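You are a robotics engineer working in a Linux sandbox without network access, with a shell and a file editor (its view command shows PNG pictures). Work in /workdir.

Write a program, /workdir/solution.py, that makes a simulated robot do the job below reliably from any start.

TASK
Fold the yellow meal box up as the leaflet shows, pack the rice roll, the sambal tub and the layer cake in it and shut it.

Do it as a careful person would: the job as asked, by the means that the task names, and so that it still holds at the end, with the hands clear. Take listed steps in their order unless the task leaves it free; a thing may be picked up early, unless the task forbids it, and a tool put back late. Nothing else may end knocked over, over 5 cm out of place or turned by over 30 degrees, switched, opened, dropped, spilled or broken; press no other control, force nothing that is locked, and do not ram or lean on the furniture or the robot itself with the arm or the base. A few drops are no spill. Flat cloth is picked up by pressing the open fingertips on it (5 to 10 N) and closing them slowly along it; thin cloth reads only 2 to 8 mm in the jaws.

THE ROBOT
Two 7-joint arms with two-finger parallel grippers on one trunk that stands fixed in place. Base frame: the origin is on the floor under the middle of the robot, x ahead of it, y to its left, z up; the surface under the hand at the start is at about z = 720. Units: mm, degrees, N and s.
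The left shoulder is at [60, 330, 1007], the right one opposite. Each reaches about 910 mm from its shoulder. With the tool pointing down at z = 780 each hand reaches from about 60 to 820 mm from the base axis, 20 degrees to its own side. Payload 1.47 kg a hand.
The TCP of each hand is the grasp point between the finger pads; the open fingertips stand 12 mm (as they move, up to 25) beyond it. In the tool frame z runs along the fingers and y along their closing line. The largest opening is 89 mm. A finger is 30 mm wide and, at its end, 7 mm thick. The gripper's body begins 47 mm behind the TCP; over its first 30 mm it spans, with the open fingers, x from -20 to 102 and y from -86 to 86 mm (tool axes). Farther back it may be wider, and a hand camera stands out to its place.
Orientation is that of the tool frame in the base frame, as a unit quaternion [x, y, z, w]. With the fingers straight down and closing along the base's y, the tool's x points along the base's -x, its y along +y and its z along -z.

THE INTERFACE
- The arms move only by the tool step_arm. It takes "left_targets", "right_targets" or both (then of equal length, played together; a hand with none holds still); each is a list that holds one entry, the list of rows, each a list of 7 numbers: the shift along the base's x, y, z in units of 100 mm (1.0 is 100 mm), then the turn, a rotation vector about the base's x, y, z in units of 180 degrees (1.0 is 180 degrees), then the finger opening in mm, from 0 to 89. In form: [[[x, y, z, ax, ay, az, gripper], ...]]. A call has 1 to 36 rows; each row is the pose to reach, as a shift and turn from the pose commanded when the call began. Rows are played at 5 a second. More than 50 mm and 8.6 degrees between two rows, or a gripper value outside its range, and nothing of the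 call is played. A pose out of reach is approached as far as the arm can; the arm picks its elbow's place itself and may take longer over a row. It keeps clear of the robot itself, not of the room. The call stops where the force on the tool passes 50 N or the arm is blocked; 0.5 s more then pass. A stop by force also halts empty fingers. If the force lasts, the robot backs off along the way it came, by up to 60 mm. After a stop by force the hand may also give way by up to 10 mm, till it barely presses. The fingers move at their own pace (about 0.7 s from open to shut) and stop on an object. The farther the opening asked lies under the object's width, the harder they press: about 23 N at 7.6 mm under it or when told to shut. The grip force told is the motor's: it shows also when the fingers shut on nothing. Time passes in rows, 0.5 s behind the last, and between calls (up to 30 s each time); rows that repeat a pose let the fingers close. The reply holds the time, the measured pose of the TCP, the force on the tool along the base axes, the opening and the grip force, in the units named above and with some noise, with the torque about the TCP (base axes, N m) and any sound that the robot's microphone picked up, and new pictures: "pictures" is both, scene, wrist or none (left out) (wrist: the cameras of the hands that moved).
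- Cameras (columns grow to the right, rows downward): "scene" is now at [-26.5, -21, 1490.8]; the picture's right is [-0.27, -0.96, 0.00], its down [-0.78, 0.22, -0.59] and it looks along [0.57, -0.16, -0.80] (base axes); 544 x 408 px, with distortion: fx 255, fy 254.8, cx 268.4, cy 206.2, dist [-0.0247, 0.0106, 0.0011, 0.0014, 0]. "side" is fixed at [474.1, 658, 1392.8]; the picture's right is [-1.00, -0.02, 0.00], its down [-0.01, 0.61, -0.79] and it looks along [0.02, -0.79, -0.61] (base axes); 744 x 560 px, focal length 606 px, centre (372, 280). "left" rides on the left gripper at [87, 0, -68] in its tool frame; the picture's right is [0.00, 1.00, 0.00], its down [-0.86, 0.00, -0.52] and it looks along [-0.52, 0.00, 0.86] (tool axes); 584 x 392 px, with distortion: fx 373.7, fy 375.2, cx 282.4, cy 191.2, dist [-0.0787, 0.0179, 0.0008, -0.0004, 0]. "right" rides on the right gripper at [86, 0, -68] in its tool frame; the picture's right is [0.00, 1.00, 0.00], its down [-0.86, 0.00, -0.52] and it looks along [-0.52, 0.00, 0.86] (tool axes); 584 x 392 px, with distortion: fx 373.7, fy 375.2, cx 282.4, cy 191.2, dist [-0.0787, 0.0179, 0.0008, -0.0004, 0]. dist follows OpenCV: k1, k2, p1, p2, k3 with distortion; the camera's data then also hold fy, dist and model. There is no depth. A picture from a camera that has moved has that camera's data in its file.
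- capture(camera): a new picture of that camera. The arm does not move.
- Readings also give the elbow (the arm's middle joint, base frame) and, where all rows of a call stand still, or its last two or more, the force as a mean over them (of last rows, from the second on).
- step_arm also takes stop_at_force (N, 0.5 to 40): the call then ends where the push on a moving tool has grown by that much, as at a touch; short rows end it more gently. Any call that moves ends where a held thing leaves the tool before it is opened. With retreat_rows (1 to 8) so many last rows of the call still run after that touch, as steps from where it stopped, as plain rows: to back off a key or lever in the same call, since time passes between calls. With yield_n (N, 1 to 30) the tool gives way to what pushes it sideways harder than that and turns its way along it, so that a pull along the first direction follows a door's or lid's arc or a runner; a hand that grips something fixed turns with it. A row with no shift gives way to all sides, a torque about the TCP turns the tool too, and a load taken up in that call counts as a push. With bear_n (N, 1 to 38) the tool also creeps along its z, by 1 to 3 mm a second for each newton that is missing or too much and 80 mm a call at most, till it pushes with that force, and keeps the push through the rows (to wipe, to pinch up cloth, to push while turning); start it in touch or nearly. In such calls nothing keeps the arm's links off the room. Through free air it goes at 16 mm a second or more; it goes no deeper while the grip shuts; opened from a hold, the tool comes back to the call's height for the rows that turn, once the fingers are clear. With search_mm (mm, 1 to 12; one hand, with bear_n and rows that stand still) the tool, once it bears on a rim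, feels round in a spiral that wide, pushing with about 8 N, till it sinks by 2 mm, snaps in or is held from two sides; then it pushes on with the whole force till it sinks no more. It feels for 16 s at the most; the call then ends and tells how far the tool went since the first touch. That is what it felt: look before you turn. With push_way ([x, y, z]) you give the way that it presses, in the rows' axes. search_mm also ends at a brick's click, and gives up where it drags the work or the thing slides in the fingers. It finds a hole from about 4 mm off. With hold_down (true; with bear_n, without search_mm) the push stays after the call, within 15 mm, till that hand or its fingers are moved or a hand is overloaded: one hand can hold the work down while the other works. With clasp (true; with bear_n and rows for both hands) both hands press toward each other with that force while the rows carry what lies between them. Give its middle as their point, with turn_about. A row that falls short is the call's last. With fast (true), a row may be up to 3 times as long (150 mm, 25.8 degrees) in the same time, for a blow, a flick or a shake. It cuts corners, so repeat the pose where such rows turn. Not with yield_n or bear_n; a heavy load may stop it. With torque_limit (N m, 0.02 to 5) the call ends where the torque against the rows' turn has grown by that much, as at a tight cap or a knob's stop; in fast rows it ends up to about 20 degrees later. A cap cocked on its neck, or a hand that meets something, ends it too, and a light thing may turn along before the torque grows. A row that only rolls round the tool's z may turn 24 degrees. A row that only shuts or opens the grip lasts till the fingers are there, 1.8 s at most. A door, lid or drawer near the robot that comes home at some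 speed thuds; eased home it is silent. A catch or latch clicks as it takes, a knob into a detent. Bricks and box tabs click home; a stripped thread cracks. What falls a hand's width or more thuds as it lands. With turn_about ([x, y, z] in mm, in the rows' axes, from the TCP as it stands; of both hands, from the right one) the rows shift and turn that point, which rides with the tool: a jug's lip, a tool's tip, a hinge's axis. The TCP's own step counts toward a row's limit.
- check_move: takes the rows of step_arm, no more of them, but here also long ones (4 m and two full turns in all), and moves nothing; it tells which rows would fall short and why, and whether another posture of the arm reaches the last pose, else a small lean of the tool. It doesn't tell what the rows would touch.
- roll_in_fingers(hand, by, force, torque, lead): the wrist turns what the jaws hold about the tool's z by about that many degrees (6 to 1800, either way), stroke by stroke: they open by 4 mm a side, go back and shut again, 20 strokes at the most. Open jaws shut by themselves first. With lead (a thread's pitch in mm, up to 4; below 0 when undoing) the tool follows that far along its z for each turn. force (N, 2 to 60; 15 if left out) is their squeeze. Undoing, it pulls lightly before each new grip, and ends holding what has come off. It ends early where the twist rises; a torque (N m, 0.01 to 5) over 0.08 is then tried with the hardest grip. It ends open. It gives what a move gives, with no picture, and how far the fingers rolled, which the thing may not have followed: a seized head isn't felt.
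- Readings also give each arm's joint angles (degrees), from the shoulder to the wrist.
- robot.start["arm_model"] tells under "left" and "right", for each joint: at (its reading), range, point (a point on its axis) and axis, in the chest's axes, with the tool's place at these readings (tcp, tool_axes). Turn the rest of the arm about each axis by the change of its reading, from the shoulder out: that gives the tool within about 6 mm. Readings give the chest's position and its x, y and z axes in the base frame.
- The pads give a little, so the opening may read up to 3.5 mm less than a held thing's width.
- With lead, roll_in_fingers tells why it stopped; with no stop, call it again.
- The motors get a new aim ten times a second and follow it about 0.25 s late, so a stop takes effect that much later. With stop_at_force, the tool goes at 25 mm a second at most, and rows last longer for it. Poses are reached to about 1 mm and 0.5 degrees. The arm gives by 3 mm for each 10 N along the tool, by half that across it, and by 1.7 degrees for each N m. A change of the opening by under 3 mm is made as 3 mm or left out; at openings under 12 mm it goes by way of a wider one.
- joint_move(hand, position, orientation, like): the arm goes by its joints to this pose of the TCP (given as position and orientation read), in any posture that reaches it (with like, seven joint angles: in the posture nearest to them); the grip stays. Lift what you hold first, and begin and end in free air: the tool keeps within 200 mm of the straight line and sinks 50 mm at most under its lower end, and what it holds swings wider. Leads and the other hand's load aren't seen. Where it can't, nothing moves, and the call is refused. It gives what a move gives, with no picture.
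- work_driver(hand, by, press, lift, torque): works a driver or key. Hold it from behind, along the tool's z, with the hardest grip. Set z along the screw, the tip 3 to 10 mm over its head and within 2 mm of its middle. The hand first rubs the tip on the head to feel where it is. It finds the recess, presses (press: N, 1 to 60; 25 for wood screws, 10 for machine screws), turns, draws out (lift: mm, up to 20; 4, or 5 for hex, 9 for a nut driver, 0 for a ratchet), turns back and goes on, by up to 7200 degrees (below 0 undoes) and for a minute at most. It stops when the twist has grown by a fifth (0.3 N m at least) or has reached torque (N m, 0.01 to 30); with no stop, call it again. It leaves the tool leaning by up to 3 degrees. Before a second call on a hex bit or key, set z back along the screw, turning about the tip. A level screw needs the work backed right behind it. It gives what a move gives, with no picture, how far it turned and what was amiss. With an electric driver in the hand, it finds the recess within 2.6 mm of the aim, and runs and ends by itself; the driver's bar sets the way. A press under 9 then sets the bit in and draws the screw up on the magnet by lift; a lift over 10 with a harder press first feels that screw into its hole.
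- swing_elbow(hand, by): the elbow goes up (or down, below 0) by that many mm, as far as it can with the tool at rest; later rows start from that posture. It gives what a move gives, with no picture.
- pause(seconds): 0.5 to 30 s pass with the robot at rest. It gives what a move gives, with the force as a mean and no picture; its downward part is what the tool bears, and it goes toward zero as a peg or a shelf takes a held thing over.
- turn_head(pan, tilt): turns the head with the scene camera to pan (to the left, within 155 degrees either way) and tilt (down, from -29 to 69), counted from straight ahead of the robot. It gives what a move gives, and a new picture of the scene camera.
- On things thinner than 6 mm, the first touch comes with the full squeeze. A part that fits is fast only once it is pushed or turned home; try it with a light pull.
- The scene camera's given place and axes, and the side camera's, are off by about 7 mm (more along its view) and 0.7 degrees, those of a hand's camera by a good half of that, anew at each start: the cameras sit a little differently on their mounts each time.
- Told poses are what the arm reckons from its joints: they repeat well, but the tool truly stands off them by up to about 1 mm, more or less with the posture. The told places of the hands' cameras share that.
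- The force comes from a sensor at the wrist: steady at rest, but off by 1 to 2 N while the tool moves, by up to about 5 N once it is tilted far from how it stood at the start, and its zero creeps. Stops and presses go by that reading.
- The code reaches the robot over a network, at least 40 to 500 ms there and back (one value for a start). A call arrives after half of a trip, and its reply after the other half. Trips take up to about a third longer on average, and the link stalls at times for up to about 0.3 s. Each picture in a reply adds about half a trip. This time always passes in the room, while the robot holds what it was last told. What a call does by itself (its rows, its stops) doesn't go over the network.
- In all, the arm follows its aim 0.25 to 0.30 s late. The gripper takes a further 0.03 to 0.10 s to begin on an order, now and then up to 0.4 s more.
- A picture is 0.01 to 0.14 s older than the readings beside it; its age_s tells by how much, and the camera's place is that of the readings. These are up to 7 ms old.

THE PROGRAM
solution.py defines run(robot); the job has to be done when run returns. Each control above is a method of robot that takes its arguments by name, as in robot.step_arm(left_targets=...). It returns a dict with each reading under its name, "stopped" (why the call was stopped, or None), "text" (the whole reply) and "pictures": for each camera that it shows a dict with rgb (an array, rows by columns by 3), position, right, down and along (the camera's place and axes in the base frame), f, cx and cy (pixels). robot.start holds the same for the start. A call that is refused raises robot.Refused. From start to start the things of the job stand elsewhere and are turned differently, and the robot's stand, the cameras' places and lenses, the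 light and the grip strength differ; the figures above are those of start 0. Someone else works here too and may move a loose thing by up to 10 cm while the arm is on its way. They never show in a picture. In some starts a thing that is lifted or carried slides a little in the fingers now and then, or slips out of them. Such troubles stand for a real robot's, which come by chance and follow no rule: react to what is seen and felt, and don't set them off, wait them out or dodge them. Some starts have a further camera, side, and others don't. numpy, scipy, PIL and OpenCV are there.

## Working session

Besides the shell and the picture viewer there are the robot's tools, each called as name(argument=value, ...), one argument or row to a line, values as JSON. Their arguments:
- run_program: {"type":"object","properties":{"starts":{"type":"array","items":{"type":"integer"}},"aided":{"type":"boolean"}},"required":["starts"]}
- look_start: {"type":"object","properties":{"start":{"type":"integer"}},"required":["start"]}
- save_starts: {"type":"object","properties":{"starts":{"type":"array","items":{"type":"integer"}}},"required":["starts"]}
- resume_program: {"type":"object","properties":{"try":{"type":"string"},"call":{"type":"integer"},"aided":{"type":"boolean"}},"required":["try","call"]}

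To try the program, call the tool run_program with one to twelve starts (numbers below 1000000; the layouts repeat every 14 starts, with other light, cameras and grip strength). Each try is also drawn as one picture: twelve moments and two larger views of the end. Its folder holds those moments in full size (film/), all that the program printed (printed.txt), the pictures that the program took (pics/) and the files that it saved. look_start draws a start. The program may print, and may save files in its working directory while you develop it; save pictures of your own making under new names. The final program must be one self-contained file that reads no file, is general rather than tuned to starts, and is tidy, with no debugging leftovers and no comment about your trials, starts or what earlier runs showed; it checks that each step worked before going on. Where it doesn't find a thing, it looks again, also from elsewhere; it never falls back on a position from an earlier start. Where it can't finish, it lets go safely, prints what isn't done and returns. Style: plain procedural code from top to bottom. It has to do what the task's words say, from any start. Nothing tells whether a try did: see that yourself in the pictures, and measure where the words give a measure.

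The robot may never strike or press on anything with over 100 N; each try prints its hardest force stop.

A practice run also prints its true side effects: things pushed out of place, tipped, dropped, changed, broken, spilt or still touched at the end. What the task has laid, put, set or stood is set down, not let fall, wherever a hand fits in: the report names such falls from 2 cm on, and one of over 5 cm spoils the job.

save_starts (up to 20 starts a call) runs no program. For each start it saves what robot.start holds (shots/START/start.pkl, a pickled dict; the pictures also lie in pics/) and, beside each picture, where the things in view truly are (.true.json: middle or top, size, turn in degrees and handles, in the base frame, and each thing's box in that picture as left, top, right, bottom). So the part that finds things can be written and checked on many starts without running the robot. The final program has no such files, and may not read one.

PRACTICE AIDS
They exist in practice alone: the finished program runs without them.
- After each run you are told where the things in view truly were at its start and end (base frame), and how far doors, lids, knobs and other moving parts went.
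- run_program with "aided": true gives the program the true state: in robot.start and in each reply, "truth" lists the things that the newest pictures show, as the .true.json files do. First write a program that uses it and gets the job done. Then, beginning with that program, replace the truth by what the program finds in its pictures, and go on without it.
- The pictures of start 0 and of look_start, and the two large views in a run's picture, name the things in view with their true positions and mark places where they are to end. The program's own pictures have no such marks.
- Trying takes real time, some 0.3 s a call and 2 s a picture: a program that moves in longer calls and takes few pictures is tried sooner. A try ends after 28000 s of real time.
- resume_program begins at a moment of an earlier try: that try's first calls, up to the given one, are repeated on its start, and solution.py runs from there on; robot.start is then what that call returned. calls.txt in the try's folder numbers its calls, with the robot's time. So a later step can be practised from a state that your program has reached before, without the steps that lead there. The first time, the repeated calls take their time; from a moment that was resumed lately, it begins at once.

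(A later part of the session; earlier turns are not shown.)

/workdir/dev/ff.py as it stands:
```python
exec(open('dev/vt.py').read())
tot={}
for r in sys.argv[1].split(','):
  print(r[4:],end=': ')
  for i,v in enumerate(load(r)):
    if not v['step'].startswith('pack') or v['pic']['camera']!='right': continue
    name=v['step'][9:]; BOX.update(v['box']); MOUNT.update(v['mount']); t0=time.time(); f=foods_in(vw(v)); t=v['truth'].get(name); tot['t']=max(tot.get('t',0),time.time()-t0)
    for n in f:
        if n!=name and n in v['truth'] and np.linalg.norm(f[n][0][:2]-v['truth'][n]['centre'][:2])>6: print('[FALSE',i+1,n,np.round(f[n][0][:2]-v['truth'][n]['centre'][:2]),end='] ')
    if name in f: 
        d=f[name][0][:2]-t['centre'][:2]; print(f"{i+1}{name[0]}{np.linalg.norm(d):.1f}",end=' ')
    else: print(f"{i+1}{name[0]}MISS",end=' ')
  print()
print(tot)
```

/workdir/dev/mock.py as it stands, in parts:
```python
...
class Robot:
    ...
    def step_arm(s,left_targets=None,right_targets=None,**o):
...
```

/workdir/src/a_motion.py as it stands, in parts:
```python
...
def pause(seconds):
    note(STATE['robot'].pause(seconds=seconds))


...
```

run_program(
  starts=[28,29,32,33,35,37,39,40],
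  aided=true,
)

```text
start 28: the program ran to its end; ended at 884 s after 409 calls; force stops 0; side effects: meal cake broken; picture: runs/060_start28/film.png
truly, at the start (base frame, mm): yellow meal box middle [520.0, -91.0, 721.0], turned -9.0 degrees; rice roll middle [460.0, -404.0, 738.0], turned 74.0 degrees; yellow meal box inside top [520.0, -89.0, 723.0], turned -9.0 degrees; sambal tub middle [532.0, -424.0, 738.0], turned 74.0 degrees; layer cake middle [605.0, -445.0, 738.0], turned 74.0 degrees; yellow meal box left back ear middle [417.0, 29.0, 721.0], turned to 0.0 degrees (shut 90.0, open 0.0); yellow meal box back wall middle [536.0, 14.0, 721.0], turned to -0.0 degrees (shut 90.0, open 0.0); yellow meal box left side middle [401.0, -73.0, 721.0], turned to -0.0 degrees (shut 90.0, open 0.0); yellow meal box left lid wing middle [444.0, 133.0, 721.0], turned to 0.0 degrees (shut 90.0, open 0.0); yellow meal box lid middle [552.0, 113.0, 721.0], turned to 0.0 degrees (shut 90.0, open 0.0); yellow meal box right back ear middle [655.0, -8.0, 721.0], turned to 0.0 degrees (shut 90.0, open 0.0); yellow meal box left front ear middle [385.0, -174.0, 721.0], turned to -0.0 degrees (shut 90.0, open 0.0); serving tray middle [532.0, -424.0, 725.0], turned 74.0 degrees; yellow meal box front wall middle [504.0, -195.0, 721.0], turned to -0.0 degrees (shut 90.0, open 0.0); yellow meal box right side middle [639.0, -109.0, 721.0], turned to -0.0 degrees (shut 90.0, open 0.0); yellow meal box right lid wing middle [660.0, 100.0, 721.0], turned to 0.0 degrees (shut 90.0, open 0.0)
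truly, at the end (base frame, mm): yellow meal box middle [503.0, -60.0, 721.0], turned -14.0 degrees; rice roll middle [472.0, -53.0, 737.0], turned -104.0 degrees; yellow meal box inside top [503.0, -59.0, 723.0], turned -14.0 degrees; sambal tub middle [544.0, -33.0, 737.0], turned 14.0 degrees; layer cake middle [529.0, -93.0, 737.0], turned -104.0 degrees; yellow meal box right lid wing middle [586.0, -77.0, 756.0], turned to 97.3 degrees (shut 90.0, open 0.0); yellow meal box right side middle [591.0, -83.0, 751.0], turned to 91.2 degrees (shut 90.0, open 0.0); yellow meal box right front ear middle [544.0, -147.0, 750.0], turned to 89.6 degrees (shut 90.0, open 0.0); yellow meal box lid middle [505.0, -54.0, 778.0], turned to 93.4 degrees (shut 90.0, open 0.0); yellow meal box right back ear middle [580.0, -5.0, 750.0], turned to 91.6 degrees (shut 90.0, open 0.0); yellow meal box wall top middle [485.0, -132.0, 780.0], turned to 88.8 degrees (shut 90.0, open 0.0); yellow meal box lid flap middle [487.0, -124.0, 751.0], turned to 86.5 degrees (shut 90.0, open 0.0); yellow meal box inner wall middle [486.0, -128.0, 751.0], turned to 90.5 degrees (shut 90.0, open 0.0); yellow meal box front wall middle [484.0, -135.0, 751.0], turned to 89.5 degrees (shut 90.0, open 0.0); yellow meal box back wall middle [522.0, 15.0, 751.0], turned to 88.0 degrees (shut 90.0, open 0.0); yellow meal box left back ear middle [461.0, 25.0, 750.0], turned to 91.5 degrees (shut 90.0, open 0.0)
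truly, parts that move: yellow meal box left back ear turns from 90 (shut) to 0 (open) degrees: 0 at the start, -53.4 to 157.6 on the way, 91.5 at the end; yellow meal box back wall turns from 90 (shut) to 0 (open) degrees: -0 at the start, -0.5 to 90.5 on the way, 88 at the end; yellow meal box left side turns from 90 (shut) to 0 (open) degrees: -0 at the start, -0 to 153.4 on the way, 91.1 at the end; yellow meal box left lid wing turns from 90 (shut) to 0 (open) degrees: 0 at the start, 0 to 160 on the way, 94.1 at the end; yellow meal box lid turns from 90 (shut) to 0 (open) degrees: 0 at the start, -0.6 to 93.4 on the way, 93.4 at the end; yellow meal box right back ear turns from 90 (shut) to 0 (open) degrees: 0 at the start, -68.3 to 157 on the way, 91.6 at the end; yellow meal box left front ear turns from 90 (shut) to 0 (open) degrees: -0 at the start, -53.4 to 157.8 on the way, 89.6 at the end; yellow meal box front wall turns from 90 (shut) to 0 (open) degrees: -0 at the start, -0.5 to 90.5 on the way, 89.5 at the end
The box is folded, packed and shut.

start 29: the program ran to its end; ended at 795 s after 407 calls; force stops 0; side effects: none; picture: runs/060_start29/film.png
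truly, at the start (base frame, mm): yellow meal box middle [575.0, 7.0, 721.0], turned -26.0 degrees; rice roll middle [437.0, -418.0, 738.0], turned 179.0 degrees; yellow meal box inside top [576.0, 9.0, 723.0], turned -26.0 degrees; sambal tub middle [438.0, -343.0, 738.0], turned 179.0 degrees; layer cake middle [439.0, -268.0, 738.0], turned 179.0 degrees; serving tray middle [438.0, -343.0, 725.0], turned 179.0 degrees; yellow meal box left front ear middle [422.0, -33.0, 721.0], turned to -0.0 degrees (shut 90.0, open 0.0); yellow meal box left side middle [467.0, 60.0, 721.0], turned to -0.0 degrees (shut 90.0, open 0.0); yellow meal box left back ear middle [511.0, 152.0, 721.0], turned to 0.0 degrees (shut 90.0, open 0.0); yellow meal box front wall middle [530.0, -88.0, 721.0], turned to -0.0 degrees (shut 90.0, open 0.0); yellow meal box wall top middle [516.0, -117.0, 721.0], turned to -0.0 degrees (shut 90.0, open 0.0); yellow meal box inner wall middle [502.0, -146.0, 721.0], turned to -0.0 degrees (shut 90.0, open 0.0); yellow meal box back wall middle [621.0, 103.0, 721.0], turned to -0.0 degrees (shut 90.0, open 0.0); yellow meal box left lid wing middle [568.0, 244.0, 721.0], turned to 0.0 degrees (shut 90.0, open 0.0)
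truly, at the end (base frame, mm): yellow meal box middle [503.0, -63.0, 721.0], turned -14.0 degrees; rice roll middle [472.0, -58.0, 737.0], turned 77.0 degrees; yellow meal box inside top [503.0, -62.0, 723.0], turned -14.0 degrees; sambal tub middle [545.0, -36.0, 737.0], turned 16.0 degrees; layer cake middle [530.0, -96.0, 737.0], turned 77.0 degrees; yellow meal box right lid wing middle [586.0, -79.0, 756.0], turned to 97.0 degrees (shut 90.0, open 0.0); yellow meal box right side middle [591.0, -85.0, 751.0], turned to 91.3 degrees (shut 90.0, open 0.0); yellow meal box right front ear middle [545.0, -149.0, 750.0], turned to 89.6 degrees (shut 90.0, open 0.0); yellow meal box lid middle [505.0, -57.0, 778.0], turned to 93.2 degrees (shut 90.0, open 0.0); yellow meal box right back ear middle [580.0, -7.0, 750.0], turned to 90.9 degrees (shut 90.0, open 0.0); yellow meal box wall top middle [486.0, -135.0, 780.0], turned to 88.9 degrees (shut 90.0, open 0.0); yellow meal box lid flap middle [488.0, -127.0, 752.0], turned to 86.7 degrees (shut 90.0, open 0.0); yellow meal box inner wall middle [487.0, -131.0, 751.0], turned to 90.4 degrees (shut 90.0, open 0.0); yellow meal box front wall middle [485.0, -138.0, 751.0], turned to 89.5 degrees (shut 90.0, open 0.0); yellow meal box back wall middle [521.0, 12.0, 751.0], turned to 88.0 degrees (shut 90.0, open 0.0); yellow meal box left back ear middle [460.0, 22.0, 750.0], turned to 90.8 degrees (shut 90.0, open 0.0)
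truly, parts that move: yellow meal box left front ear turns from 90 (shut) to 0 (open) degrees: -0 at the start, -49.7 to 156.8 on the way, 89.6 at the end; yellow meal box left side turns from 90 (shut) to 0 (open) degrees: -0 at the start, -0 to 152.3 on the way, 90.4 at the end; yellow meal box left back ear turns from 90 (shut) to 0 (open) degrees: 0 at the start, -49.7 to 158.7 on the way, 90.8 at the end; yellow meal box front wall turns from 90 (shut) to 0 (open) degrees: -0 at the start, -0 to 90.5 on the way, 89.5 at the end; yellow meal box wall top turns from 90 (shut) to 0 (open) degrees: -0 at the start, -0 to 98.5 on the way, 88.9 at the end; yellow meal box inner wall turns from 90 (shut) to 0 (open) degrees: -0 at the start, -0 to 109.1 on the way, 90.4 at the end; yellow meal box back wall turns from 90 (shut) to 0 (open) degrees: -0 at the start, -0.5 to 90.5 on the way, 88 at the end; yellow meal box left lid wing turns from 90 (shut) to 0 (open) degrees: 0 at the start, 0 to 158.7 on the way, 92.9 at the end
The box is folded, packed and shut.

start 32: the program ran to its end; ended at 817 s after 430 calls; force stops 0; side effects: none; picture: runs/060_start32/film.png
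truly, at the start (base frame, mm): yellow meal box middle [480.0, -26.0, 721.0], turned -78.0 degrees; rice roll middle [630.0, -341.0, 738.0], turned -54.0 degrees; yellow meal box inside top [482.0, -26.0, 723.0], turned -78.0 degrees; sambal tub middle [570.0, -385.0, 738.0], turned -54.0 degrees; layer cake middle [510.0, -430.0, 738.0], turned -54.0 degrees; yellow meal box right front ear middle [406.0, -166.0, 721.0], turned to -0.0 degrees (shut 90.0, open 0.0); yellow meal box front wall middle [377.0, -49.0, 721.0], turned to -0.0 degrees (shut 90.0, open 0.0); yellow meal box left side middle [455.0, 92.0, 721.0], turned to -0.0 degrees (shut 90.0, open 0.0); yellow meal box back wall middle [584.0, -4.0, 721.0], turned to -0.0 degrees (shut 90.0, open 0.0); yellow meal box wall top middle [345.0, -56.0, 721.0], turned to -0.0 degrees (shut 90.0, open 0.0); yellow meal box left front ear middle [355.0, 70.0, 721.0], turned to -0.0 degrees (shut 90.0, open 0.0); yellow meal box right side middle [506.0, -144.0, 721.0], turned to -0.0 degrees (shut 90.0, open 0.0); yellow meal box left back ear middle [555.0, 114.0, 721.0], turned to 0.0 degrees (shut 90.0, open 0.0); yellow meal box inner wall middle [314.0, -62.0, 721.0], turned to -0.0 degrees (shut 90.0, open 0.0); serving tray middle [570.0, -385.0, 725.0], turned -54.0 degrees; yellow meal box right back ear middle [606.0, -122.0, 721.0], turned to 0.0 degrees (shut 90.0, open 0.0)
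truly, at the end (base frame, mm): yellow meal box middle [501.0, -63.0, 721.0], turned -14.0 degrees; rice roll middle [471.0, -54.0, 737.0], turned 76.0 degrees; yellow meal box inside top [501.0, -61.0, 723.0], turned -14.0 degrees; sambal tub middle [544.0, -34.0, 737.0], turned -157.0 degrees; layer cake middle [528.0, -93.0, 737.0], turned 76.0 degrees; yellow meal box right lid wing middle [584.0, -79.0, 756.0], turned to 96.4 degrees (shut 90.0, open 0.0); yellow meal box right side middle [589.0, -85.0, 751.0], turned to 91.2 degrees (shut 90.0, open 0.0); yellow meal box right front ear middle [543.0, -149.0, 750.0], turned to 89.6 degrees (shut 90.0, open 0.0); yellow meal box lid middle [503.0, -56.0, 778.0], turned to 93.0 degrees (shut 90.0, open 0.0); yellow meal box right back ear middle [578.0, -7.0, 750.0], turned to 90.8 degrees (shut 90.0, open 0.0); yellow meal box wall top middle [483.0, -134.0, 780.0], turned to 88.3 degrees (shut 90.0, open 0.0); yellow meal box lid flap middle [485.0, -126.0, 752.0], turned to 86.8 degrees (shut 90.0, open 0.0); yellow meal box inner wall middle [484.0, -130.0, 751.0], turned to 91.0 degrees (shut 90.0, open 0.0); yellow meal box front wall middle [482.0, -137.0, 751.0], turned to 89.5 degrees (shut 90.0, open 0.0); yellow meal box back wall middle [520.0, 12.0, 751.0], turned to 88.0 degrees (shut 90.0, open 0.0); yellow meal box left back ear middle [459.0, 23.0, 750.0], turned to 90.8 degrees (shut 90.0, open 0.0)
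truly, parts that move: yellow meal box right front ear turns from 90 (shut) to 0 (open) degrees: -0 at the start, -68.1 to 155.7 on the way, 89.6 at the end; yellow meal box front wall turns from 90 (shut) to 0 (open) degrees: -0 at the start, -0.1 to 90.5 on the way, 89.5 at the end; yellow meal box left side turns from 90 (shut) to 0 (open) degrees: -0 at the start, -0 to 152.8 on the way, 90.5 at the end; yellow meal box back wall turns from 90 (shut) to 0 (open) degrees: -0 at the start, -0.9 to 90.5 on the way, 88 at the end; yellow meal box wall top turns from 90 (shut) to 0 (open) degrees: -0 at the start, -0.1 to 98.4 on the way, 88.3 at the end; yellow meal box left front ear turns from 90 (shut) to 0 (open) degrees: -0 at the start, -51.4 to 156.6 on the way, 89.6 at the end; yellow meal box right side turns from 90 (shut) to 0 (open) degrees: -0 at the start, -0 to 157.8 on the way, 91.2 at the end; yellow meal box left back ear turns from 90 (shut) to 0 (open) degrees: 0 at the start, -51.3 to 156.7 on the way, 90.8 at the end
The box is folded, packed and shut.

start 33: the program ran to its end; ended at 810 s after 425 calls; force stops 0; side effects: none; picture: runs/060_start33/film.png
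truly, at the start (base frame, mm): yellow meal box middle [601.0, 39.0, 721.0], turned -6.0 degrees; rice roll middle [670.0, -350.0, 738.0], turned -116.0 degrees; yellow meal box inside top [602.0, 41.0, 723.0], turned -6.0 degrees; sambal tub middle [603.0, -317.0, 738.0], turned -116.0 degrees; layer cake middle [536.0, -284.0, 738.0], turned -116.0 degrees; yellow meal box back wall middle [613.0, 144.0, 721.0], turned to -0.0 degrees (shut 90.0, open 0.0); yellow meal box left back ear middle [493.0, 154.0, 721.0], turned to 0.0 degrees (shut 90.0, open 0.0); yellow meal box lid middle [624.0, 244.0, 721.0], turned to 0.0 degrees (shut 90.0, open 0.0); yellow meal box left side middle [482.0, 53.0, 721.0], turned to -0.0 degrees (shut 90.0, open 0.0); yellow meal box left lid wing middle [516.0, 260.0, 721.0], turned to 0.0 degrees (shut 90.0, open 0.0); yellow meal box right back ear middle [732.0, 128.0, 721.0], turned to 0.0 degrees (shut 90.0, open 0.0); yellow meal box right side middle [721.0, 26.0, 721.0], turned to -0.0 degrees (shut 90.0, open 0.0); yellow meal box right lid wing middle [733.0, 236.0, 721.0], turned to 0.0 degrees (shut 90.0, open 0.0); yellow meal box front wall middle [590.0, -66.0, 721.0], turned to -0.0 degrees (shut 90.0, open 0.0); yellow meal box lid flap middle [635.0, 340.0, 721.0], turned to 0.0 degrees (shut 90.0, open 0.0); yellow meal box left front ear middle [470.0, -50.0, 721.0], turned to -0.0 degrees (shut 90.0, open 0.0)
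truly, at the end (base frame, mm): yellow meal box middle [503.0, -63.0, 721.0], turned -14.0 degrees; rice roll middle [471.0, -58.0, 737.0], turned 76.0 degrees; yellow meal box inside top [503.0, -61.0, 723.0], turned -14.0 degrees; sambal tub middle [544.0, -35.0, 737.0], turned -160.0 degrees; layer cake middle [529.0, -95.0, 737.0], turned -103.0 degrees; yellow meal box right lid wing middle [585.0, -79.0, 755.0], turned to 97.1 degrees (shut 90.0, open 0.0); yellow meal box right side middle [591.0, -84.0, 751.0], turned to 91.2 degrees (shut 90.0, open 0.0); yellow meal box right front ear middle [545.0, -149.0, 750.0], turned to 89.6 degrees (shut 90.0, open 0.0); yellow meal box lid middle [504.0, -56.0, 777.0], turned to 93.6 degrees (shut 90.0, open 0.0); yellow meal box right back ear middle [579.0, -7.0, 750.0], turned to 91.1 degrees (shut 90.0, open 0.0); yellow meal box wall top middle [485.0, -134.0, 780.0], turned to 89.1 degrees (shut 90.0, open 0.0); yellow meal box lid flap middle [487.0, -126.0, 751.0], turned to 86.2 degrees (shut 90.0, open 0.0); yellow meal box inner wall middle [486.0, -131.0, 751.0], turned to 90.2 degrees (shut 90.0, open 0.0); yellow meal box front wall middle [484.0, -138.0, 751.0], turned to 89.5 degrees (shut 90.0, open 0.0); yellow meal box back wall middle [521.0, 12.0, 751.0], turned to 88.0 degrees (shut 90.0, open 0.0); yellow meal box left front ear middle [425.0, -120.0, 750.0], turned to 89.6 degrees (shut 90.0, open 0.0)
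truly, parts that move: yellow meal box back wall turns from 90 (shut) to 0 (open) degrees: -0 at the start, -0.2 to 90.5 on the way, 88 at the end; yellow meal box left back ear turns from 90 (shut) to 0 (open) degrees: 0 at the start, -53.6 to 157.3 on the way, 91.1 at the end; yellow meal box lid turns from 90 (shut) to 0 (open) degrees: 0 at the start, -0.5 to 93.6 on the way, 93.6 at the end; yellow meal box left side turns from 90 (shut) to 0 (open) degrees: -0 at the start, -0 to 153.4 on the way, 91.1 at the end; yellow meal box left lid wing turns from 90 (shut) to 0 (open) degrees: 0 at the start, 0 to 157.6 on the way, 92.3 at the end; yellow meal box right back ear turns from 90 (shut) to 0 (open) degrees: 0 at the start, -68.3 to 156.4 on the way, 91.1 at the end; yellow meal box right side turns from 90 (shut) to 0 (open) degrees: -0 at the start, -0 to 158 on the way, 91.2 at the end; yellow meal box right lid wing turns from 90 (shut) to 0 (open) degrees: 0 at the start, 0 to 165.3 on the way, 97.1 at the end
The box is folded, packed and shut.

start 35: the program ran to its end; ended at 841 s after 412 calls; force stops 0; side effects: none; picture: runs/060_start35/film.png
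truly, at the start (base frame, mm): yellow meal box middle [483.0, -101.0, 721.0], turned 15.0 degrees; rice roll middle [453.0, -549.0, 738.0], turned 146.0 degrees; yellow meal box inside top [482.0, -100.0, 723.0], turned 15.0 degrees; sambal tub middle [495.0, -487.0, 738.0], turned 146.0 degrees; layer cake middle [537.0, -425.0, 738.0], turned 146.0 degrees; yellow meal box back wall middle [456.0, 1.0, 721.0], turned to -0.0 degrees (shut 90.0, open 0.0); yellow meal box lid middle [431.0, 98.0, 721.0], turned to -0.0 degrees (shut 90.0, open 0.0); yellow meal box right back ear middle [574.0, 28.0, 721.0], turned to 0.0 degrees (shut 90.0, open 0.0); yellow meal box left back ear middle [340.0, -32.0, 721.0], turned to 0.0 degrees (shut 90.0, open 0.0); yellow meal box right lid wing middle [536.0, 129.0, 721.0], turned to 0.0 degrees (shut 90.0, open 0.0); yellow meal box right side middle [600.0, -71.0, 721.0], turned to -0.0 degrees (shut 90.0, open 0.0); yellow meal box left lid wing middle [325.0, 74.0, 721.0], turned to 0.0 degrees (shut 90.0, open 0.0); yellow meal box left side middle [366.0, -132.0, 721.0], turned to 0.0 degrees (shut 90.0, open 0.0); yellow meal box left front ear middle [392.0, -231.0, 721.0], turned to -0.0 degrees (shut 90.0, open 0.0); serving tray middle [495.0, -487.0, 725.0], turned 146.0 degrees; yellow meal box lid flap middle [407.0, 191.0, 721.0], turned to 0.0 degrees (shut 90.0, open 0.0)
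truly, at the end (base frame, mm): yellow meal box middle [502.0, -61.0, 721.0], turned -14.0 degrees; rice roll middle [473.0, -55.0, 737.0], turned 77.0 degrees; yellow meal box inside top [503.0, -59.0, 723.0], turned -14.0 degrees; sambal tub middle [544.0, -34.0, 737.0], turned 27.0 degrees; layer cake middle [531.0, -93.0, 737.0], turned 76.0 degrees; yellow meal box right lid wing middle [585.0, -77.0, 756.0], turned to 97.2 degrees (shut 90.0, open 0.0); yellow meal box right side middle [591.0, -83.0, 751.0], turned to 91.2 degrees (shut 90.0, open 0.0); yellow meal box right front ear middle [544.0, -147.0, 750.0], turned to 89.6 degrees (shut 90.0, open 0.0); yellow meal box lid middle [504.0, -54.0, 778.0], turned to 93.2 degrees (shut 90.0, open 0.0); yellow meal box right back ear middle [580.0, -6.0, 750.0], turned to 91.6 degrees (shut 90.0, open 0.0); yellow meal box wall top middle [485.0, -132.0, 780.0], turned to 89.0 degrees (shut 90.0, open 0.0); yellow meal box lid flap middle [487.0, -124.0, 752.0], turned to 86.7 degrees (shut 90.0, open 0.0); yellow meal box inner wall middle [486.0, -129.0, 751.0], turned to 90.3 degrees (shut 90.0, open 0.0); yellow meal box front wall middle [484.0, -136.0, 751.0], turned to 89.5 degrees (shut 90.0, open 0.0); yellow meal box back wall middle [521.0, 14.0, 751.0], turned to 88.0 degrees (shut 90.0, open 0.0); yellow meal box left back ear middle [460.0, 24.0, 750.0], turned to 91.0 degrees (shut 90.0, open 0.0)
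truly, parts that move: yellow meal box back wall turns from 90 (shut) to 0 (open) degrees: -0 at the start, -0.2 to 90.5 on the way, 88 at the end; yellow meal box lid turns from 90 (shut) to 0 (open) degrees: -0 at the start, -0.6 to 93.2 on the way, 93.2 at the end; yellow meal box right back ear turns from 90 (shut) to 0 (open) degrees: 0 at the start, -66.5 to 156.9 on the way, 91.6 at the end; yellow meal box left back ear turns from 90 (shut) to 0 (open) degrees: 0 at the start, -48.8 to 156.8 on the way, 91 at the end; yellow meal box right lid wing turns from 90 (shut) to 0 (open) degrees: 0 at the start, 0 to 165.2 on the way, 97.2 at the end; yellow meal box right side turns from 90 (shut) to 0 (open) degrees: -0 at the start, -0 to 157.5 on the way, 91.2 at the end; yellow meal box left lid wing turns from 90 (shut) to 0 (open) degrees: 0 at the start, 0 to 157.5 on the way, 92.3 at the end; yellow meal box left side turns from 90 (shut) to 0 (open) degrees: 0 at the start, 0 to 152.1 on the way, 90.3 at the end
The box is folded, packed and shut.

start 37: the program ran to its end; ended at 803 s after 415 calls; force stops 0; side effects: none; picture: runs/060_start37/film.png
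truly, at the start (base frame, mm): yellow meal box middle [620.0, 27.0, 721.0], turned -22.0 degrees; rice roll middle [662.0, -292.0, 738.0], turned -7.0 degrees; yellow meal box inside top [621.0, 28.0, 723.0], turned -22.0 degrees; sambal tub middle [653.0, -366.0, 738.0], turned -7.0 degrees; layer cake middle [644.0, -441.0, 738.0], turned -7.0 degrees; yellow meal box left side middle [508.0, 71.0, 721.0], turned to -0.0 degrees (shut 90.0, open 0.0); yellow meal box left front ear middle [470.0, -24.0, 721.0], turned to -0.0 degrees (shut 90.0, open 0.0); yellow meal box left back ear middle [546.0, 166.0, 721.0], turned to 0.0 degrees (shut 90.0, open 0.0); serving tray middle [653.0, -366.0, 725.0], turned -7.0 degrees; yellow meal box inner wall middle [558.0, -131.0, 721.0], turned to -0.0 degrees (shut 90.0, open 0.0); yellow meal box front wall middle [581.0, -72.0, 721.0], turned to -0.0 degrees (shut 90.0, open 0.0); yellow meal box wall top middle [569.0, -102.0, 721.0], turned to -0.0 degrees (shut 90.0, open 0.0); yellow meal box back wall middle [659.0, 125.0, 721.0], turned to -0.0 degrees (shut 90.0, open 0.0); yellow meal box left lid wing middle [596.0, 262.0, 721.0], turned to 0.0 degrees (shut 90.0, open 0.0); yellow meal box right front ear middle [694.0, -113.0, 721.0], turned to -0.0 degrees (shut 90.0, open 0.0); yellow meal box lid middle [697.0, 218.0, 721.0], turned to 0.0 degrees (shut 90.0, open 0.0)
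truly, at the end (base frame, mm): yellow meal box middle [503.0, -64.0, 721.0], turned -14.0 degrees; rice roll middle [472.0, -62.0, 737.0], turned -104.0 degrees; yellow meal box inside top [503.0, -62.0, 723.0], turned -14.0 degrees; sambal tub middle [544.0, -40.0, 737.0], turned -156.0 degrees; layer cake middle [530.0, -99.0, 737.0], turned -104.0 degrees; yellow meal box right lid wing middle [586.0, -80.0, 755.0], turned to 96.8 degrees (shut 90.0, open 0.0); yellow meal box right side middle [591.0, -86.0, 751.0], turned to 91.2 degrees (shut 90.0, open 0.0); yellow meal box right front ear middle [544.0, -150.0, 750.0], turned to 89.6 degrees (shut 90.0, open 0.0); yellow meal box lid middle [504.0, -57.0, 777.0], turned to 94.0 degrees (shut 90.0, open 0.0); yellow meal box right back ear middle [580.0, -8.0, 750.0], turned to 91.3 degrees (shut 90.0, open 0.0); yellow meal box wall top middle [485.0, -135.0, 780.0], turned to 88.9 degrees (shut 90.0, open 0.0); yellow meal box lid flap middle [487.0, -127.0, 750.0], turned to 85.8 degrees (shut 90.0, open 0.0); yellow meal box inner wall middle [486.0, -131.0, 751.0], turned to 90.4 degrees (shut 90.0, open 0.0); yellow meal box front wall middle [484.0, -138.0, 751.0], turned to 89.5 degrees (shut 90.0, open 0.0); yellow meal box back wall middle [522.0, 12.0, 751.0], turned to 88.0 degrees (shut 90.0, open 0.0); yellow meal box left back ear middle [460.0, 22.0, 751.0], turned to 90.8 degrees (shut 90.0, open 0.0)
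truly, parts that move: yellow meal box left side turns from 90 (shut) to 0 (open) degrees: -0 at the start, -0 to 150.9 on the way, 89.9 at the end; yellow meal box left front ear turns from 90 (shut) to 0 (open) degrees: -0 at the start, -44.5 to 156.9 on the way, 89.6 at the end; yellow meal box left back ear turns from 90 (shut) to 0 (open) degrees: 0 at the start, -44.4 to 157.5 on the way, 90.8 at the end; yellow meal box inner wall turns from 90 (shut) to 0 (open) degrees: -0 at the start, -0 to 108.7 on the way, 90.4 at the end; yellow meal box front wall turns from 90 (shut) to 0 (open) degrees: -0 at the start, -0.3 to 90.5 on the way, 89.5 at the end; yellow meal box wall top turns from 90 (shut) to 0 (open) degrees: -0 at the start, -0 to 98 on the way, 88.9 at the end; yellow meal box back wall turns from 90 (shut) to 0 (open) degrees: -0 at the start, -0.3 to 90.5 on the way, 88 at the end; yellow meal box left lid wing turns from 90 (shut) to 0 (open) degrees: 0 at the start, 0 to 160.6 on the way, 94.2 at the end
The box is folded, packed and shut.

start 39: the program ran to its end; ended at 436 s after 225 calls; force stops 0; side effects: none; picture: runs/060_start39/film.png
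truly, at the start (base frame, mm): yellow meal box middle [642.0, -92.0, 721.0], turned 33.0 degrees; rice roll middle [668.0, -381.0, 738.0], turned -80.0 degrees; yellow meal box inside top [641.0, -90.0, 723.0], turned 33.0 degrees; sambal tub middle [594.0, -395.0, 738.0], turned -80.0 degrees; layer cake middle [521.0, -408.0, 738.0], turned -80.0 degrees; yellow meal box left lid wing middle [436.0, 24.0, 721.0], turned to 0.0 degrees (shut 90.0, open 0.0); yellow meal box left back ear middle [485.0, -72.0, 721.0], turned to 0.0 degrees (shut 90.0, open 0.0); yellow meal box lid middle [529.0, 81.0, 721.0], turned to -0.0 degrees (shut 90.0, open 0.0); serving tray middle [594.0, -395.0, 725.0], turned -80.0 degrees; yellow meal box lid flap middle [476.0, 161.0, 721.0], turned to 0.0 degrees (shut 90.0, open 0.0); yellow meal box back wall middle [584.0, -3.0, 721.0], turned to -0.0 degrees (shut 90.0, open 0.0); yellow meal box left front ear middle [598.0, -243.0, 721.0], turned to -0.0 degrees (shut 90.0, open 0.0); yellow meal box left side middle [541.0, -158.0, 721.0], turned to 0.0 degrees (shut 90.0, open 0.0); yellow meal box right lid wing middle [618.0, 144.0, 721.0], turned to 0.0 degrees (shut 90.0, open 0.0)
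truly, at the end (base frame, mm): yellow meal box middle [510.0, 49.0, 722.0], turned -12.0 degrees; rice roll middle [668.0, -381.0, 738.0], turned -80.0 degrees; yellow meal box inside top [510.0, 51.0, 723.0], turned -12.0 degrees; sambal tub middle [594.0, -395.0, 738.0], turned -80.0 degrees; layer cake middle [521.0, -408.0, 738.0], turned -80.0 degrees; yellow meal box right back ear middle [586.0, 107.0, 750.0], turned to 91.7 degrees (shut 90.0, open 0.0); yellow meal box wall top middle [494.0, -22.0, 780.0], turned to 79.4 degrees (shut 90.0, open 0.0); yellow meal box left back ear middle [465.0, 133.0, 750.0], turned to 91.8 degrees (shut 90.0, open 0.0); yellow meal box back wall middle [533.0, 153.0, 722.0], turned to 0.0 degrees (shut 90.0, open 0.0); yellow meal box front wall middle [493.0, -26.0, 751.0], turned to 89.6 degrees (shut 90.0, open 0.0); yellow meal box inner wall middle [495.0, -19.0, 752.0], turned to 99.7 degrees (shut 90.0, open 0.0); yellow meal box left front ear middle [434.0, -9.0, 750.0], turned to 89.6 degrees (shut 90.0, open 0.0); yellow meal box right front ear middle [554.0, -36.0, 750.0], turned to 89.6 degrees (shut 90.0, open 0.0); yellow meal box right side middle [599.0, 30.0, 751.0], turned to 91.3 degrees (shut 90.0, open 0.0); yellow meal box left side middle [421.0, 69.0, 751.0], turned to 90.7 degrees (shut 90.0, open 0.0); yellow meal box lid middle [554.0, 251.0, 721.0], turned to -0.0 degrees (shut 90.0, open 0.0)
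truly, parts that move: yellow meal box left lid wing turns from 90 (shut) to 0 (open) degrees: 0 at the start, 0 to 0.1 on the way, 0.1 at the end; yellow meal box left back ear turns from 90 (shut) to 0 (open) degrees: 0 at the start, -50.3 to 156.8 on the way, 91.8 at the end; yellow meal box lid turns from 90 (shut) to 0 (open) degrees: -0 at the start, -0 to 0.1 on the way, -0 at the end; yellow meal box lid flap turns from 90 (shut) to 0 (open) degrees: 0 at the start, 0 to 0 on the way, 0 at the end; yellow meal box back wall turns from 90 (shut) to 0 (open) degrees: -0 at the start, -0.2 to 0.9 on the way, 0 at the end; yellow meal box left front ear turns from 90 (shut) to 0 (open) degrees: -0 at the start, -50.4 to 157.3 on the way, 89.6 at the end; yellow meal box left side turns from 90 (shut) to 0 (open) degrees: 0 at the start, 0 to 152.5 on the way, 90.7 at the end; yellow meal box right lid wing turns from 90 (shut) to 0 (open) degrees: 0 at the start, 0 to 0 on the way, 0 at the end
Trying to fold and lock the front wall: the tabs did not click into their slots
Trying to fold and lock the front wall: the box does not look as it should
Trying to fold and lock the front wall: the box does not look as it should
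Not done: fold and lock the front wall, draw the box over, crease the left wing, crease the right wing, crease the flap, raise the back wall, pack the rice roll, pack the sambal tub, pack the layer cake, shut the lid

start 40: the program ran to its end; ended at 995 s after 454 calls; force stops 0; side effects: none; picture: runs/060_start40/film.png
truly, at the start (base frame, mm): yellow meal box middle [522.0, -188.0, 721.0], turned 8.0 degrees; rice roll middle [475.0, -584.0, 738.0], turned 100.0 degrees; yellow meal box inside top [522.0, -186.0, 723.0], turned 8.0 degrees; sambal tub middle [549.0, -570.0, 738.0], turned 100.0 degrees; layer cake middle [623.0, -557.0, 738.0], turned 100.0 degrees; yellow meal box back wall middle [507.0, -83.0, 721.0], turned to -0.0 degrees (shut 90.0, open 0.0); yellow meal box left back ear middle [388.0, -103.0, 721.0], turned to 0.0 degrees (shut 90.0, open 0.0); yellow meal box lid middle [494.0, 16.0, 721.0], turned to 0.0 degrees (shut 90.0, open 0.0); yellow meal box left lid wing middle [385.0, 4.0, 721.0], turned to 0.0 degrees (shut 90.0, open 0.0); serving tray middle [549.0, -570.0, 725.0], turned 100.0 degrees; yellow meal box left side middle [402.0, -205.0, 721.0], turned to -0.0 degrees (shut 90.0, open 0.0); yellow meal box left front ear middle [417.0, -306.0, 721.0], turned to -0.0 degrees (shut 90.0, open 0.0); yellow meal box right back ear middle [627.0, -70.0, 721.0], turned to 0.0 degrees (shut 90.0, open 0.0); yellow meal box inner wall middle [545.0, -357.0, 721.0], turned to 0.0 degrees (shut 90.0, open 0.0); yellow meal box right lid wing middle [601.0, 34.0, 721.0], turned to 0.0 degrees (shut 90.0, open 0.0); yellow meal box lid flap middle [480.0, 111.0, 721.0], turned to 0.0 degrees (shut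 90.0, open 0.0)
truly, at the end (base frame, mm): yellow meal box middle [503.0, -79.0, 721.0], turned -14.0 degrees; rice roll middle [471.0, -74.0, 737.0], turned -103.0 degrees; yellow meal box inside top [504.0, -77.0, 723.0], turned -14.0 degrees; sambal tub middle [543.0, -52.0, 737.0], turned 40.0 degrees; layer cake middle [529.0, -112.0, 737.0], turned -103.0 degrees; yellow meal box right lid wing middle [586.0, -95.0, 756.0], turned to 97.3 degrees (shut 90.0, open 0.0); yellow meal box right side middle [592.0, -100.0, 751.0], turned to 91.2 degrees (shut 90.0, open 0.0); yellow meal box right front ear middle [546.0, -165.0, 750.0], turned to 89.6 degrees (shut 90.0, open 0.0); yellow meal box lid middle [505.0, -72.0, 778.0], turned to 93.5 degrees (shut 90.0, open 0.0); yellow meal box right back ear middle [580.0, -23.0, 750.0], turned to 91.8 degrees (shut 90.0, open 0.0); yellow meal box wall top middle [486.0, -150.0, 780.0], turned to 89.5 degrees (shut 90.0, open 0.0); yellow meal box lid flap middle [488.0, -142.0, 751.0], turned to 86.4 degrees (shut 90.0, open 0.0); yellow meal box inner wall middle [487.0, -146.0, 751.0], turned to 89.8 degrees (shut 90.0, open 0.0); yellow meal box front wall middle [485.0, -153.0, 751.0], turned to 89.5 degrees (shut 90.0, open 0.0); yellow meal box back wall middle [522.0, -3.0, 751.0], turned to 88.0 degrees (shut 90.0, open 0.0); yellow meal box left front ear middle [426.0, -135.0, 750.0], turned to 89.6 degrees (shut 90.0, open 0.0)
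truly, parts that move: yellow meal box back wall turns from 90 (shut) to 0 (open) degrees: -0 at the start, -0.7 to 90.5 on the way, 88 at the end; yellow meal box left back ear turns from 90 (shut) to 0 (open) degrees: 0 at the start, -52.4 to 158.8 on the way, 91.4 at the end; yellow meal box lid turns from 90 (shut) to 0 (open) degrees: 0 at the start, -0.4 to 93.5 on the way, 93.5 at the end; yellow meal box left lid wing turns from 90 (shut) to 0 (open) degrees: 0 at the start, 0 to 158.1 on the way, 92.9 at the end; yellow meal box left side turns from 90 (shut) to 0 (open) degrees: -0 at the start, -0 to 153.1 on the way, 91 at the end; yellow meal box left front ear turns from 90 (shut) to 0 (open) degrees: -0 at the start, -52.5 to 157.8 on the way, 89.6 at the end; yellow meal box right back ear turns from 90 (shut) to 0 (open) degrees: 0 at the start, -68.4 to 156.8 on the way, 91.8 at the end; yellow meal box inner wall turns from 90 (shut) to 0 (open) degrees: 0 at the start, 0 to 108.7 on the way, 89.8 at the end
Trying to fold in the back ears: the left back ear jams
Trying to fold in the back ears: the left back ear jams
The box is folded, packed and shut.
```

```bash
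cd /workdir; sed -n '/== pack the layer cake/,/== shut/p' runs/060_start28/trace.txt | sed -E 's/ l\[[^ ]* / /; s/Ls=.*Fl=[0-9]+//' | cut -c1-170; python3 dev/ff.py 060_start28
```

```text
== pack the layer cake
350 768s lift_hands<pack r[0,-16,199]F[0,0,0]g89/0  box=[-1, 0, 1],-0.2,0  
351 770s travel<pack r[0,-16,199]F[0,0,0]g89/0  box=[-1, 0, 1],-0.2,0  
352 776s travel<find_food r[80,-176,278]F[0,0,0]g89/0  box=[-1, 0, 1],-0.2,0  
354 779s travel<come_over r[188,-350,108]F[-1,0,0]g60/0  box=[-1, 0, 1],-0.2,0  
356 781s travel<come_over r[189,-350,74]F[-1,0,-1]g60/0  box=[-1, 0, 1],-0.2,0  
357 782s come_over<pick_up r[189,-349,49]F[0,0,0]g60/0  box=[-1, 0, 1],-0.2,0  
359 785s pick_up<pack r[189,-349,14]F[0,0,0]g60/0  box=[-1, 0, 1],-0.2,0  
360 786s grip<pick_up r[189,-349,10]F[0,0,0]g41/0  box=[-1, 0, 1],-0.2,0  
361 787s grip<pick_up r[189,-349,10]F[0,0,0]g28/18  box=[-1, 0, 1],-0.2,0  
362 788s pause<pick_up r[189,-349,10]F[-1,0,-1]g32/1  box=[-1, 0, 1],-0.2,0  
363 790s grip<pick_up r[189,-349,10]F[0,0,0]g31/0  box=[-1, 0, 1],-0.2,0  
364 792s pause<pick_up r[189,-349,10]F[-1,0,0]g29/3  box=[-1, 0, 1],-0.2,0  
365 793s put_in<pack r[189,-349,30]F[0,0,-1]g28/3  box=[-1, 0, 1],-0.2,0  
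366 799s travel<put_in r[32,-190,82]F[0,0,-1]g29/2  box=[-1, 0, 1],-0.2,0  
368 802s travel<put_in r[33,-24,25]F[-1,0,-1]g29/3  box=[-1, 1, 1],-0.1,0  
369 804s put_in<pack r[33,-24,10]F[0,0,-1]g28/3  box=[-1, 1, 1],-0.1,0  
370 805s grip<put_in r[33,-24,11]F[0,0,0]g44/0  box=[-1, 1, 1],-0.1,0  
371 807s put_in<pack r[32,-24,90]F[0,0,-1]g44/0  box=[-1, 1, 1],-0.1,0  
372 810s travel<look_into_box r[-1,-15,190]F[0,0,0]g89/0  box=[-1, 1, 1],-0.1,0  
== shut the lid
start28: 46r1.6 47r0.4 48r3.4 50r4.6 51s0.9 52s1.1 53s2.1 55s1.8 56l1.7 57l0.6 58l0.7 60l2.7 
{'t': 0.11524224281311035}
```

```bash
cd /workdir; sed -n '/== fold and lock/,$p' runs/060_start39/trace.txt | sed -E 's/ l\[[^ ]* / /; s/Ls=.*Rbe=[0-9]+//' | grep -E "pinch|heard|==" | cut -c1-150 | head -48; tail -6 runs/060_start39/looks.txt; grep -h heard runs/060_start*/trace.txt runs/05[589]_*/trace.txt | sed -E 's/ l\[[^ ]* / /; s/Ls=.*Rbe=[0-9]+//' | cut -c1-120
```

```text
== fold and lock the front wall
192 391s pinch<lock_front r[-1,-61,19]F[0,4,5]g22/28  F=89 T=93 I=69 box=[3, 6, 1],0.8,0  
193 393s pinch<lock_front r[0,-63,20]F[0,3,5]g18/27  F=89 T=80 I=88 box=[3, 6, 1],0.8,0  
194 394s pinch<lock_front r[0,-65,20]F[0,3,4]g14/28  F=89 T=72 I=102 box=[3, 6, 1],0.8,0  
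195 395s pinch<lock_front r[-1,-66,20]F[1,6,2]g14/28  F=90 T=71 I=104 box=[3, 5, 1],-0.2,0  
196 397s pinch<lock_front r[-1,-69,20]F[-1,4,6]g9/28  F=90 T=70 I=110 box=[3, 5, 1],-0.2,0  
197 398s pinch<lock_front r[-1,-69,20]F[0,3,4]g9/28  F=90 T=72 I=109 box=[3, 5, 1],-0.2,0  
198 399s pinch<lock_front r[0,-69,21]F[-1,2,4]g10/28  F=90 T=72 I=108 box=[3, 5, 2],-0.2,0  
199 401s pinch<lock_front r[0,-69,21]F[0,1,6]g11/28  F=90 T=75 I=105 B=1 box=[4, 4, 2],0.8,1  
200 402s pinch<lock_front r[0,-70,22]F[-2,0,6]g12/28  F=90 T=79 I=101 B=1 box=[4, 4, 3],0.8,1 heard: click, click 
201 403s pinch<lock_front r[0,-69,19]F[0,3,4]g10/27  F=90 T=80 I=101 box=[4, 4, 1],0.8,0  
202 405s pinch<lock_front r[0,-69,19]F[-2,1,9]g10/28  F=90 T=80 I=101 box=[4, 4, 1],0.8,0  
== fold and lock the front wall
== fold and lock the front wall
v31  the back ears sup98/154 sh1 e0.3,-1.3,0.4 Lbe=93(92) 0.5s
v32 the front wall sup99/157 sh2 e-0.4,0.0,0.2 0.1s
v33 the front wall sup99/158 sh0 e-0.4,-0.0,0.2 0.1s
v35 the front wall sup88/192 sh3 e0.1,-0.7,-0.4 F=60(90) T=10(79) I=94(100) 2.8s
v37 the front wall LOST 0.3s
v39 the front wall LOST 0.3s
181 399s pinch<lock_front r[-1,-72,19]F[-1,3,3]g10/28  F=90 T=81 I=99 box=[2, 1, 1],-0.1,0 heard: click, click 
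181 365s pinch<lock_front r[1,-71,20]F[-1,1,5]g10/28  F=90 T=81 I=100 box=[2, 3, 1],-0.3,0 heard: click, click 
208 392s pinch<lock_front r[1,-73,20]F[-1,-2,5]g10/26  F=90 T=80 I=101 B=1 box=[0, 1, 2],-0.8,1 heard: click, click 
185 362s pinch<lock_front r[0,-69,21]F[-1,4,6]g10/28  F=90 T=82 I=99 box=[3, 4, 1],0.1,0 heard: click, click 
189 387s pinch<lock_front r[1,-70,19]F[0,5,3]g10/28  F=90 T=81 I=99 box=[2, 3, 1],0.6,0 heard: click, click 
189 371s pinch<lock_front r[0,-75,16]F[0,-3,0]g10/28  F=90 T=80 I=100 box=[3, -1, 2],-0.7,0 heard: click, click 
200 402s pinch<lock_front r[0,-70,22]F[-2,0,6]g12/28  F=90 T=79 I=101 B=1 box=[4, 4, 3],0.8,1 heard: click, click 
220 480s pinch<lock_front r[0,-73,16]F[-1,2,2]g9/29  F=90 T=81 I=100 box=[1, 0, 1],-0.2,0 heard: click, click 
184 376s pinch<lock_front r[1,-70,19]F[1,1,5]g10/23  F=90 T=81 I=99 box=[2, 3, 1],0.1,0 heard: click, click 
209 420s pinch<lock_front r[0,-74,17]F[1,1,0]g10/28  F=90 T=81 I=100 box=[1, -1, 1],-0.3,0 heard: click, click 
178 371s pinch<lock_front r[1,-73,17]F[2,3,1]g10/25  F=90 T=79 I=101 box=[2, 0, 2],-0.5,0 heard: click, click 
184 392s pinch<lock_front r[0,-74,16]F[1,1,0]g9/20  F=90 T=80 I=100 box=[1, -1, 1],-0.1,0 heard: click, click 
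177 372s pinch<lock_front r[1,-71,20]F[0,2,4]g10/26  F=90 T=81 I=100 box=[1, 2, 1],-0.3,0 heard: click, click 
198 367s pinch<lock_front r[1,-74,17]F[3,0,0]g10/28  F=90 T=82 I=99 box=[2, -1, 0],-0.6,0 heard: click, click 
181 366s pinch<lock_front r[0,-73,17]F[2,0,1]g10/16  F=90 T=80 I=100 box=[1, -2, 1],-0.4,0 heard: click, click 
184 392s pinch<lock_front r[0,-75,15]F[0,-3,0]g10/27  F=90 T=81 I=100 box=[1, -2, 2],-0.2,0 heard: click, click 
181 394s pinch<lock_front r[0,-74,15]F[2,2,0]g10/26  F=90 T=81 I=100 box=[1, 0, 1],-0.4,0 heard: click, click 
187 399s pinch<lock_front r[0,-74,19]F[-2,1,5]g12/21  F=90 T=80 I=101 B=1 box=[2, 0, 3],0.6,1 heard: click, click 
235 494s pinch<lock_front r[0,-71,18]F[1,3,3]g10/28  F=90 T=81 I=100 box=[2, 3, 1],0.3,0 heard: click, click 
229 470s pinch<lock_front r[-1,-70,20]F[-2,2,5]g10/28  F=90 T=82 I=99 box=[2, 3, 1],-0.3,0 heard: click, click 
234 452s pinch<lock_front r[-1,-72,17]F[0,3,0]g10/28  F=90 T=80 I=100 box=[1, 1, 1],-0.0,0 heard: click, click 
233 430s pinch<lock_front r[0,-70,20]F[0,5,4]g10/23  F=90 T=81 I=100 box=[2, 4, 2],0.5,0 heard: click, click 
```

```bash
cd /workdir; for d in runs/05[589]_* runs/060_*; do python3 - $d <<'E'
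import re,sys
L=open(sys.argv[1]+'/trace.txt').read().splitlines(); out=[]; full=None
for l in L:
    if 'press<lock_front' in l: full=re.search(r' r\[.*?g(\d+/\d+)',l)[1]
    if l.startswith('== pack'): out.append('|'+l[12:16])
    if re.match(r'\d+ \d+s (grip|pause)<pick_up',l): out.append(re.search(r' r\[.*?g(\d+/\d+)',l)[1])
if out: print(sys.argv[1][5:],full,' '.join(out)[:150])
E
done; sed -n 359,366p runs/060_start28/calls.txt | cut -c1-220; ls runs/060_start28 | grep -v pkl
```

```text
055_start10 0/17 |rice 44/0 36/3 36/3 |samb 52/0 46/5 46/5 |laye 41/0 32/4 32/3
055_start13 0/22 |rice 44/0 35/3 35/3 |samb 52/0 46/6 46/6 |laye 41/0 32/3 32/4
055_start3 0/14 |rice 44/0 36/3 36/4 |samb 52/0 46/6 46/5 |laye 41/0 33/3 33/3
055_start6 0/20 |rice 44/0 34/4 34/3 |samb 52/0 46/6 46/6 |laye 41/0 32/4 32/4
055_start8 0/22 |rice 44/0 35/3 35/3 |samb 52/0 46/6 46/6 |laye 41/0 32/4 32/3
058_start16 0/22 |rice 44/0 31/20 35/2 |samb 52/0 46/8 46/7 |laye |laye 41/0 32/3 32/3
058_start19 0/20 |rice 44/0 35/3 35/3 |samb 52/0 46/6 46/6 |laye 41/0 32/3 32/4
058_start27 0/16 |rice 44/0 35/3 35/3 |samb 52/0 46/5 46/5 |laye 41/0 32/3 32/3
059_start12 0/22 |rice |rice |rice
059_start2 0/22 |rice 44/0 35/3 35/3 |rice |rice
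059_start23 0/22 |rice 44/0 35/3 35/3 44/1 33/7 33/7 |samb 52/0 46/7 46/7 52/0 45/5 46/5 |laye 41/0 32/3 32/4 |laye |laye
059_start5 0/16 |rice |rice |rice 44/0 35/3 35/3
060_start28 0/22 |rice 44/0 35/3 35/3 |samb 52/0 45/7 45/8 |laye 41/0 28/18 32/1 31/0 29/3
060_start29 0/22 |rice 44/0 35/3 35/3 |samb 52/0 46/6 46/6 |laye 41/0 32/4 32/4
060_start32 0/22 |rice 44/0 35/3 35/3 |samb 52/0 46/6 46/6 |laye 41/0 32/4 32/3
060_start33 0/22 |rice 44/0 35/2 35/2 |samb 52/0 46/7 46/6 |laye 41/0 32/3 32/4
060_start35 0/22 |rice 44/0 35/3 35/3 |samb 52/0 46/6 46/6 |laye 41/0 32/3 32/3
060_start37 0/22 |rice 44/0 35/3 35/3 |samb 52/0 46/6 46/6 |laye 41/0 32/4 32/3
060_start40 0/22 |rice 44/0 35/4 35/4 |samb 52/0 46/7 46/7 |laye 40/0 32/4 32/4
359 784.6 s step_arm
360 785.8 s step_arm
361 787.0 s step_arm
362 788.3 s pause
363 790.3 s step_arm
364 791.5 s pause
365 793.2 s step_arm
366 799.2 s step_arm
calls.txt
film
film.png
log.txt
looks.txt
pics
printed.txt
q.txt
solution.py
trace.txt
```

```bash
cd /workdir; cat > solution.py <<'E'
import numpy as np
def run(robot):
    def g(w,rows=1,**k):
        ws=w if isinstance(w,list) else [w]*rows
        return robot.step_arm(right_targets=[[[0,0,0,0,0,0,float(x)] for x in ws]],**k)
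    def s(r): return f"{r['time_s']:.2f}:{r['right_grip_width']:.1f}/{r['right_grip_force']:.1f}"
    print('start',s(robot.start))
    r=g(31); print(s(r)); print(r['text'][:60].replace('\n',' '),'...',[l for l in r['text'].splitlines() if not l.startswith(('left','right','chest','time','head'))])
    for _ in range(3): print(s(robot.pause(seconds=.5)))
    g(60)
    robot.step_arm(right_targets=[[[0,0,.4,0,0,0,60.],[0,0,.8,0,0,0,60.]]])
    odd=[]; T=[]
    for i in range(150):
        a=g(41); r=g(31); T.append(r['time_s']-a['time_s'])
        for x,w in ((a,41),(r,31)):
            if abs(x['right_grip_width']-w)>1 or x['right_grip_force']>2: odd.append(f"{w}>"+s(x))
    print('air',len(odd),odd[:25],np.percentile(T,[0,50,90,100]))
E
```

```text
(no output)
```

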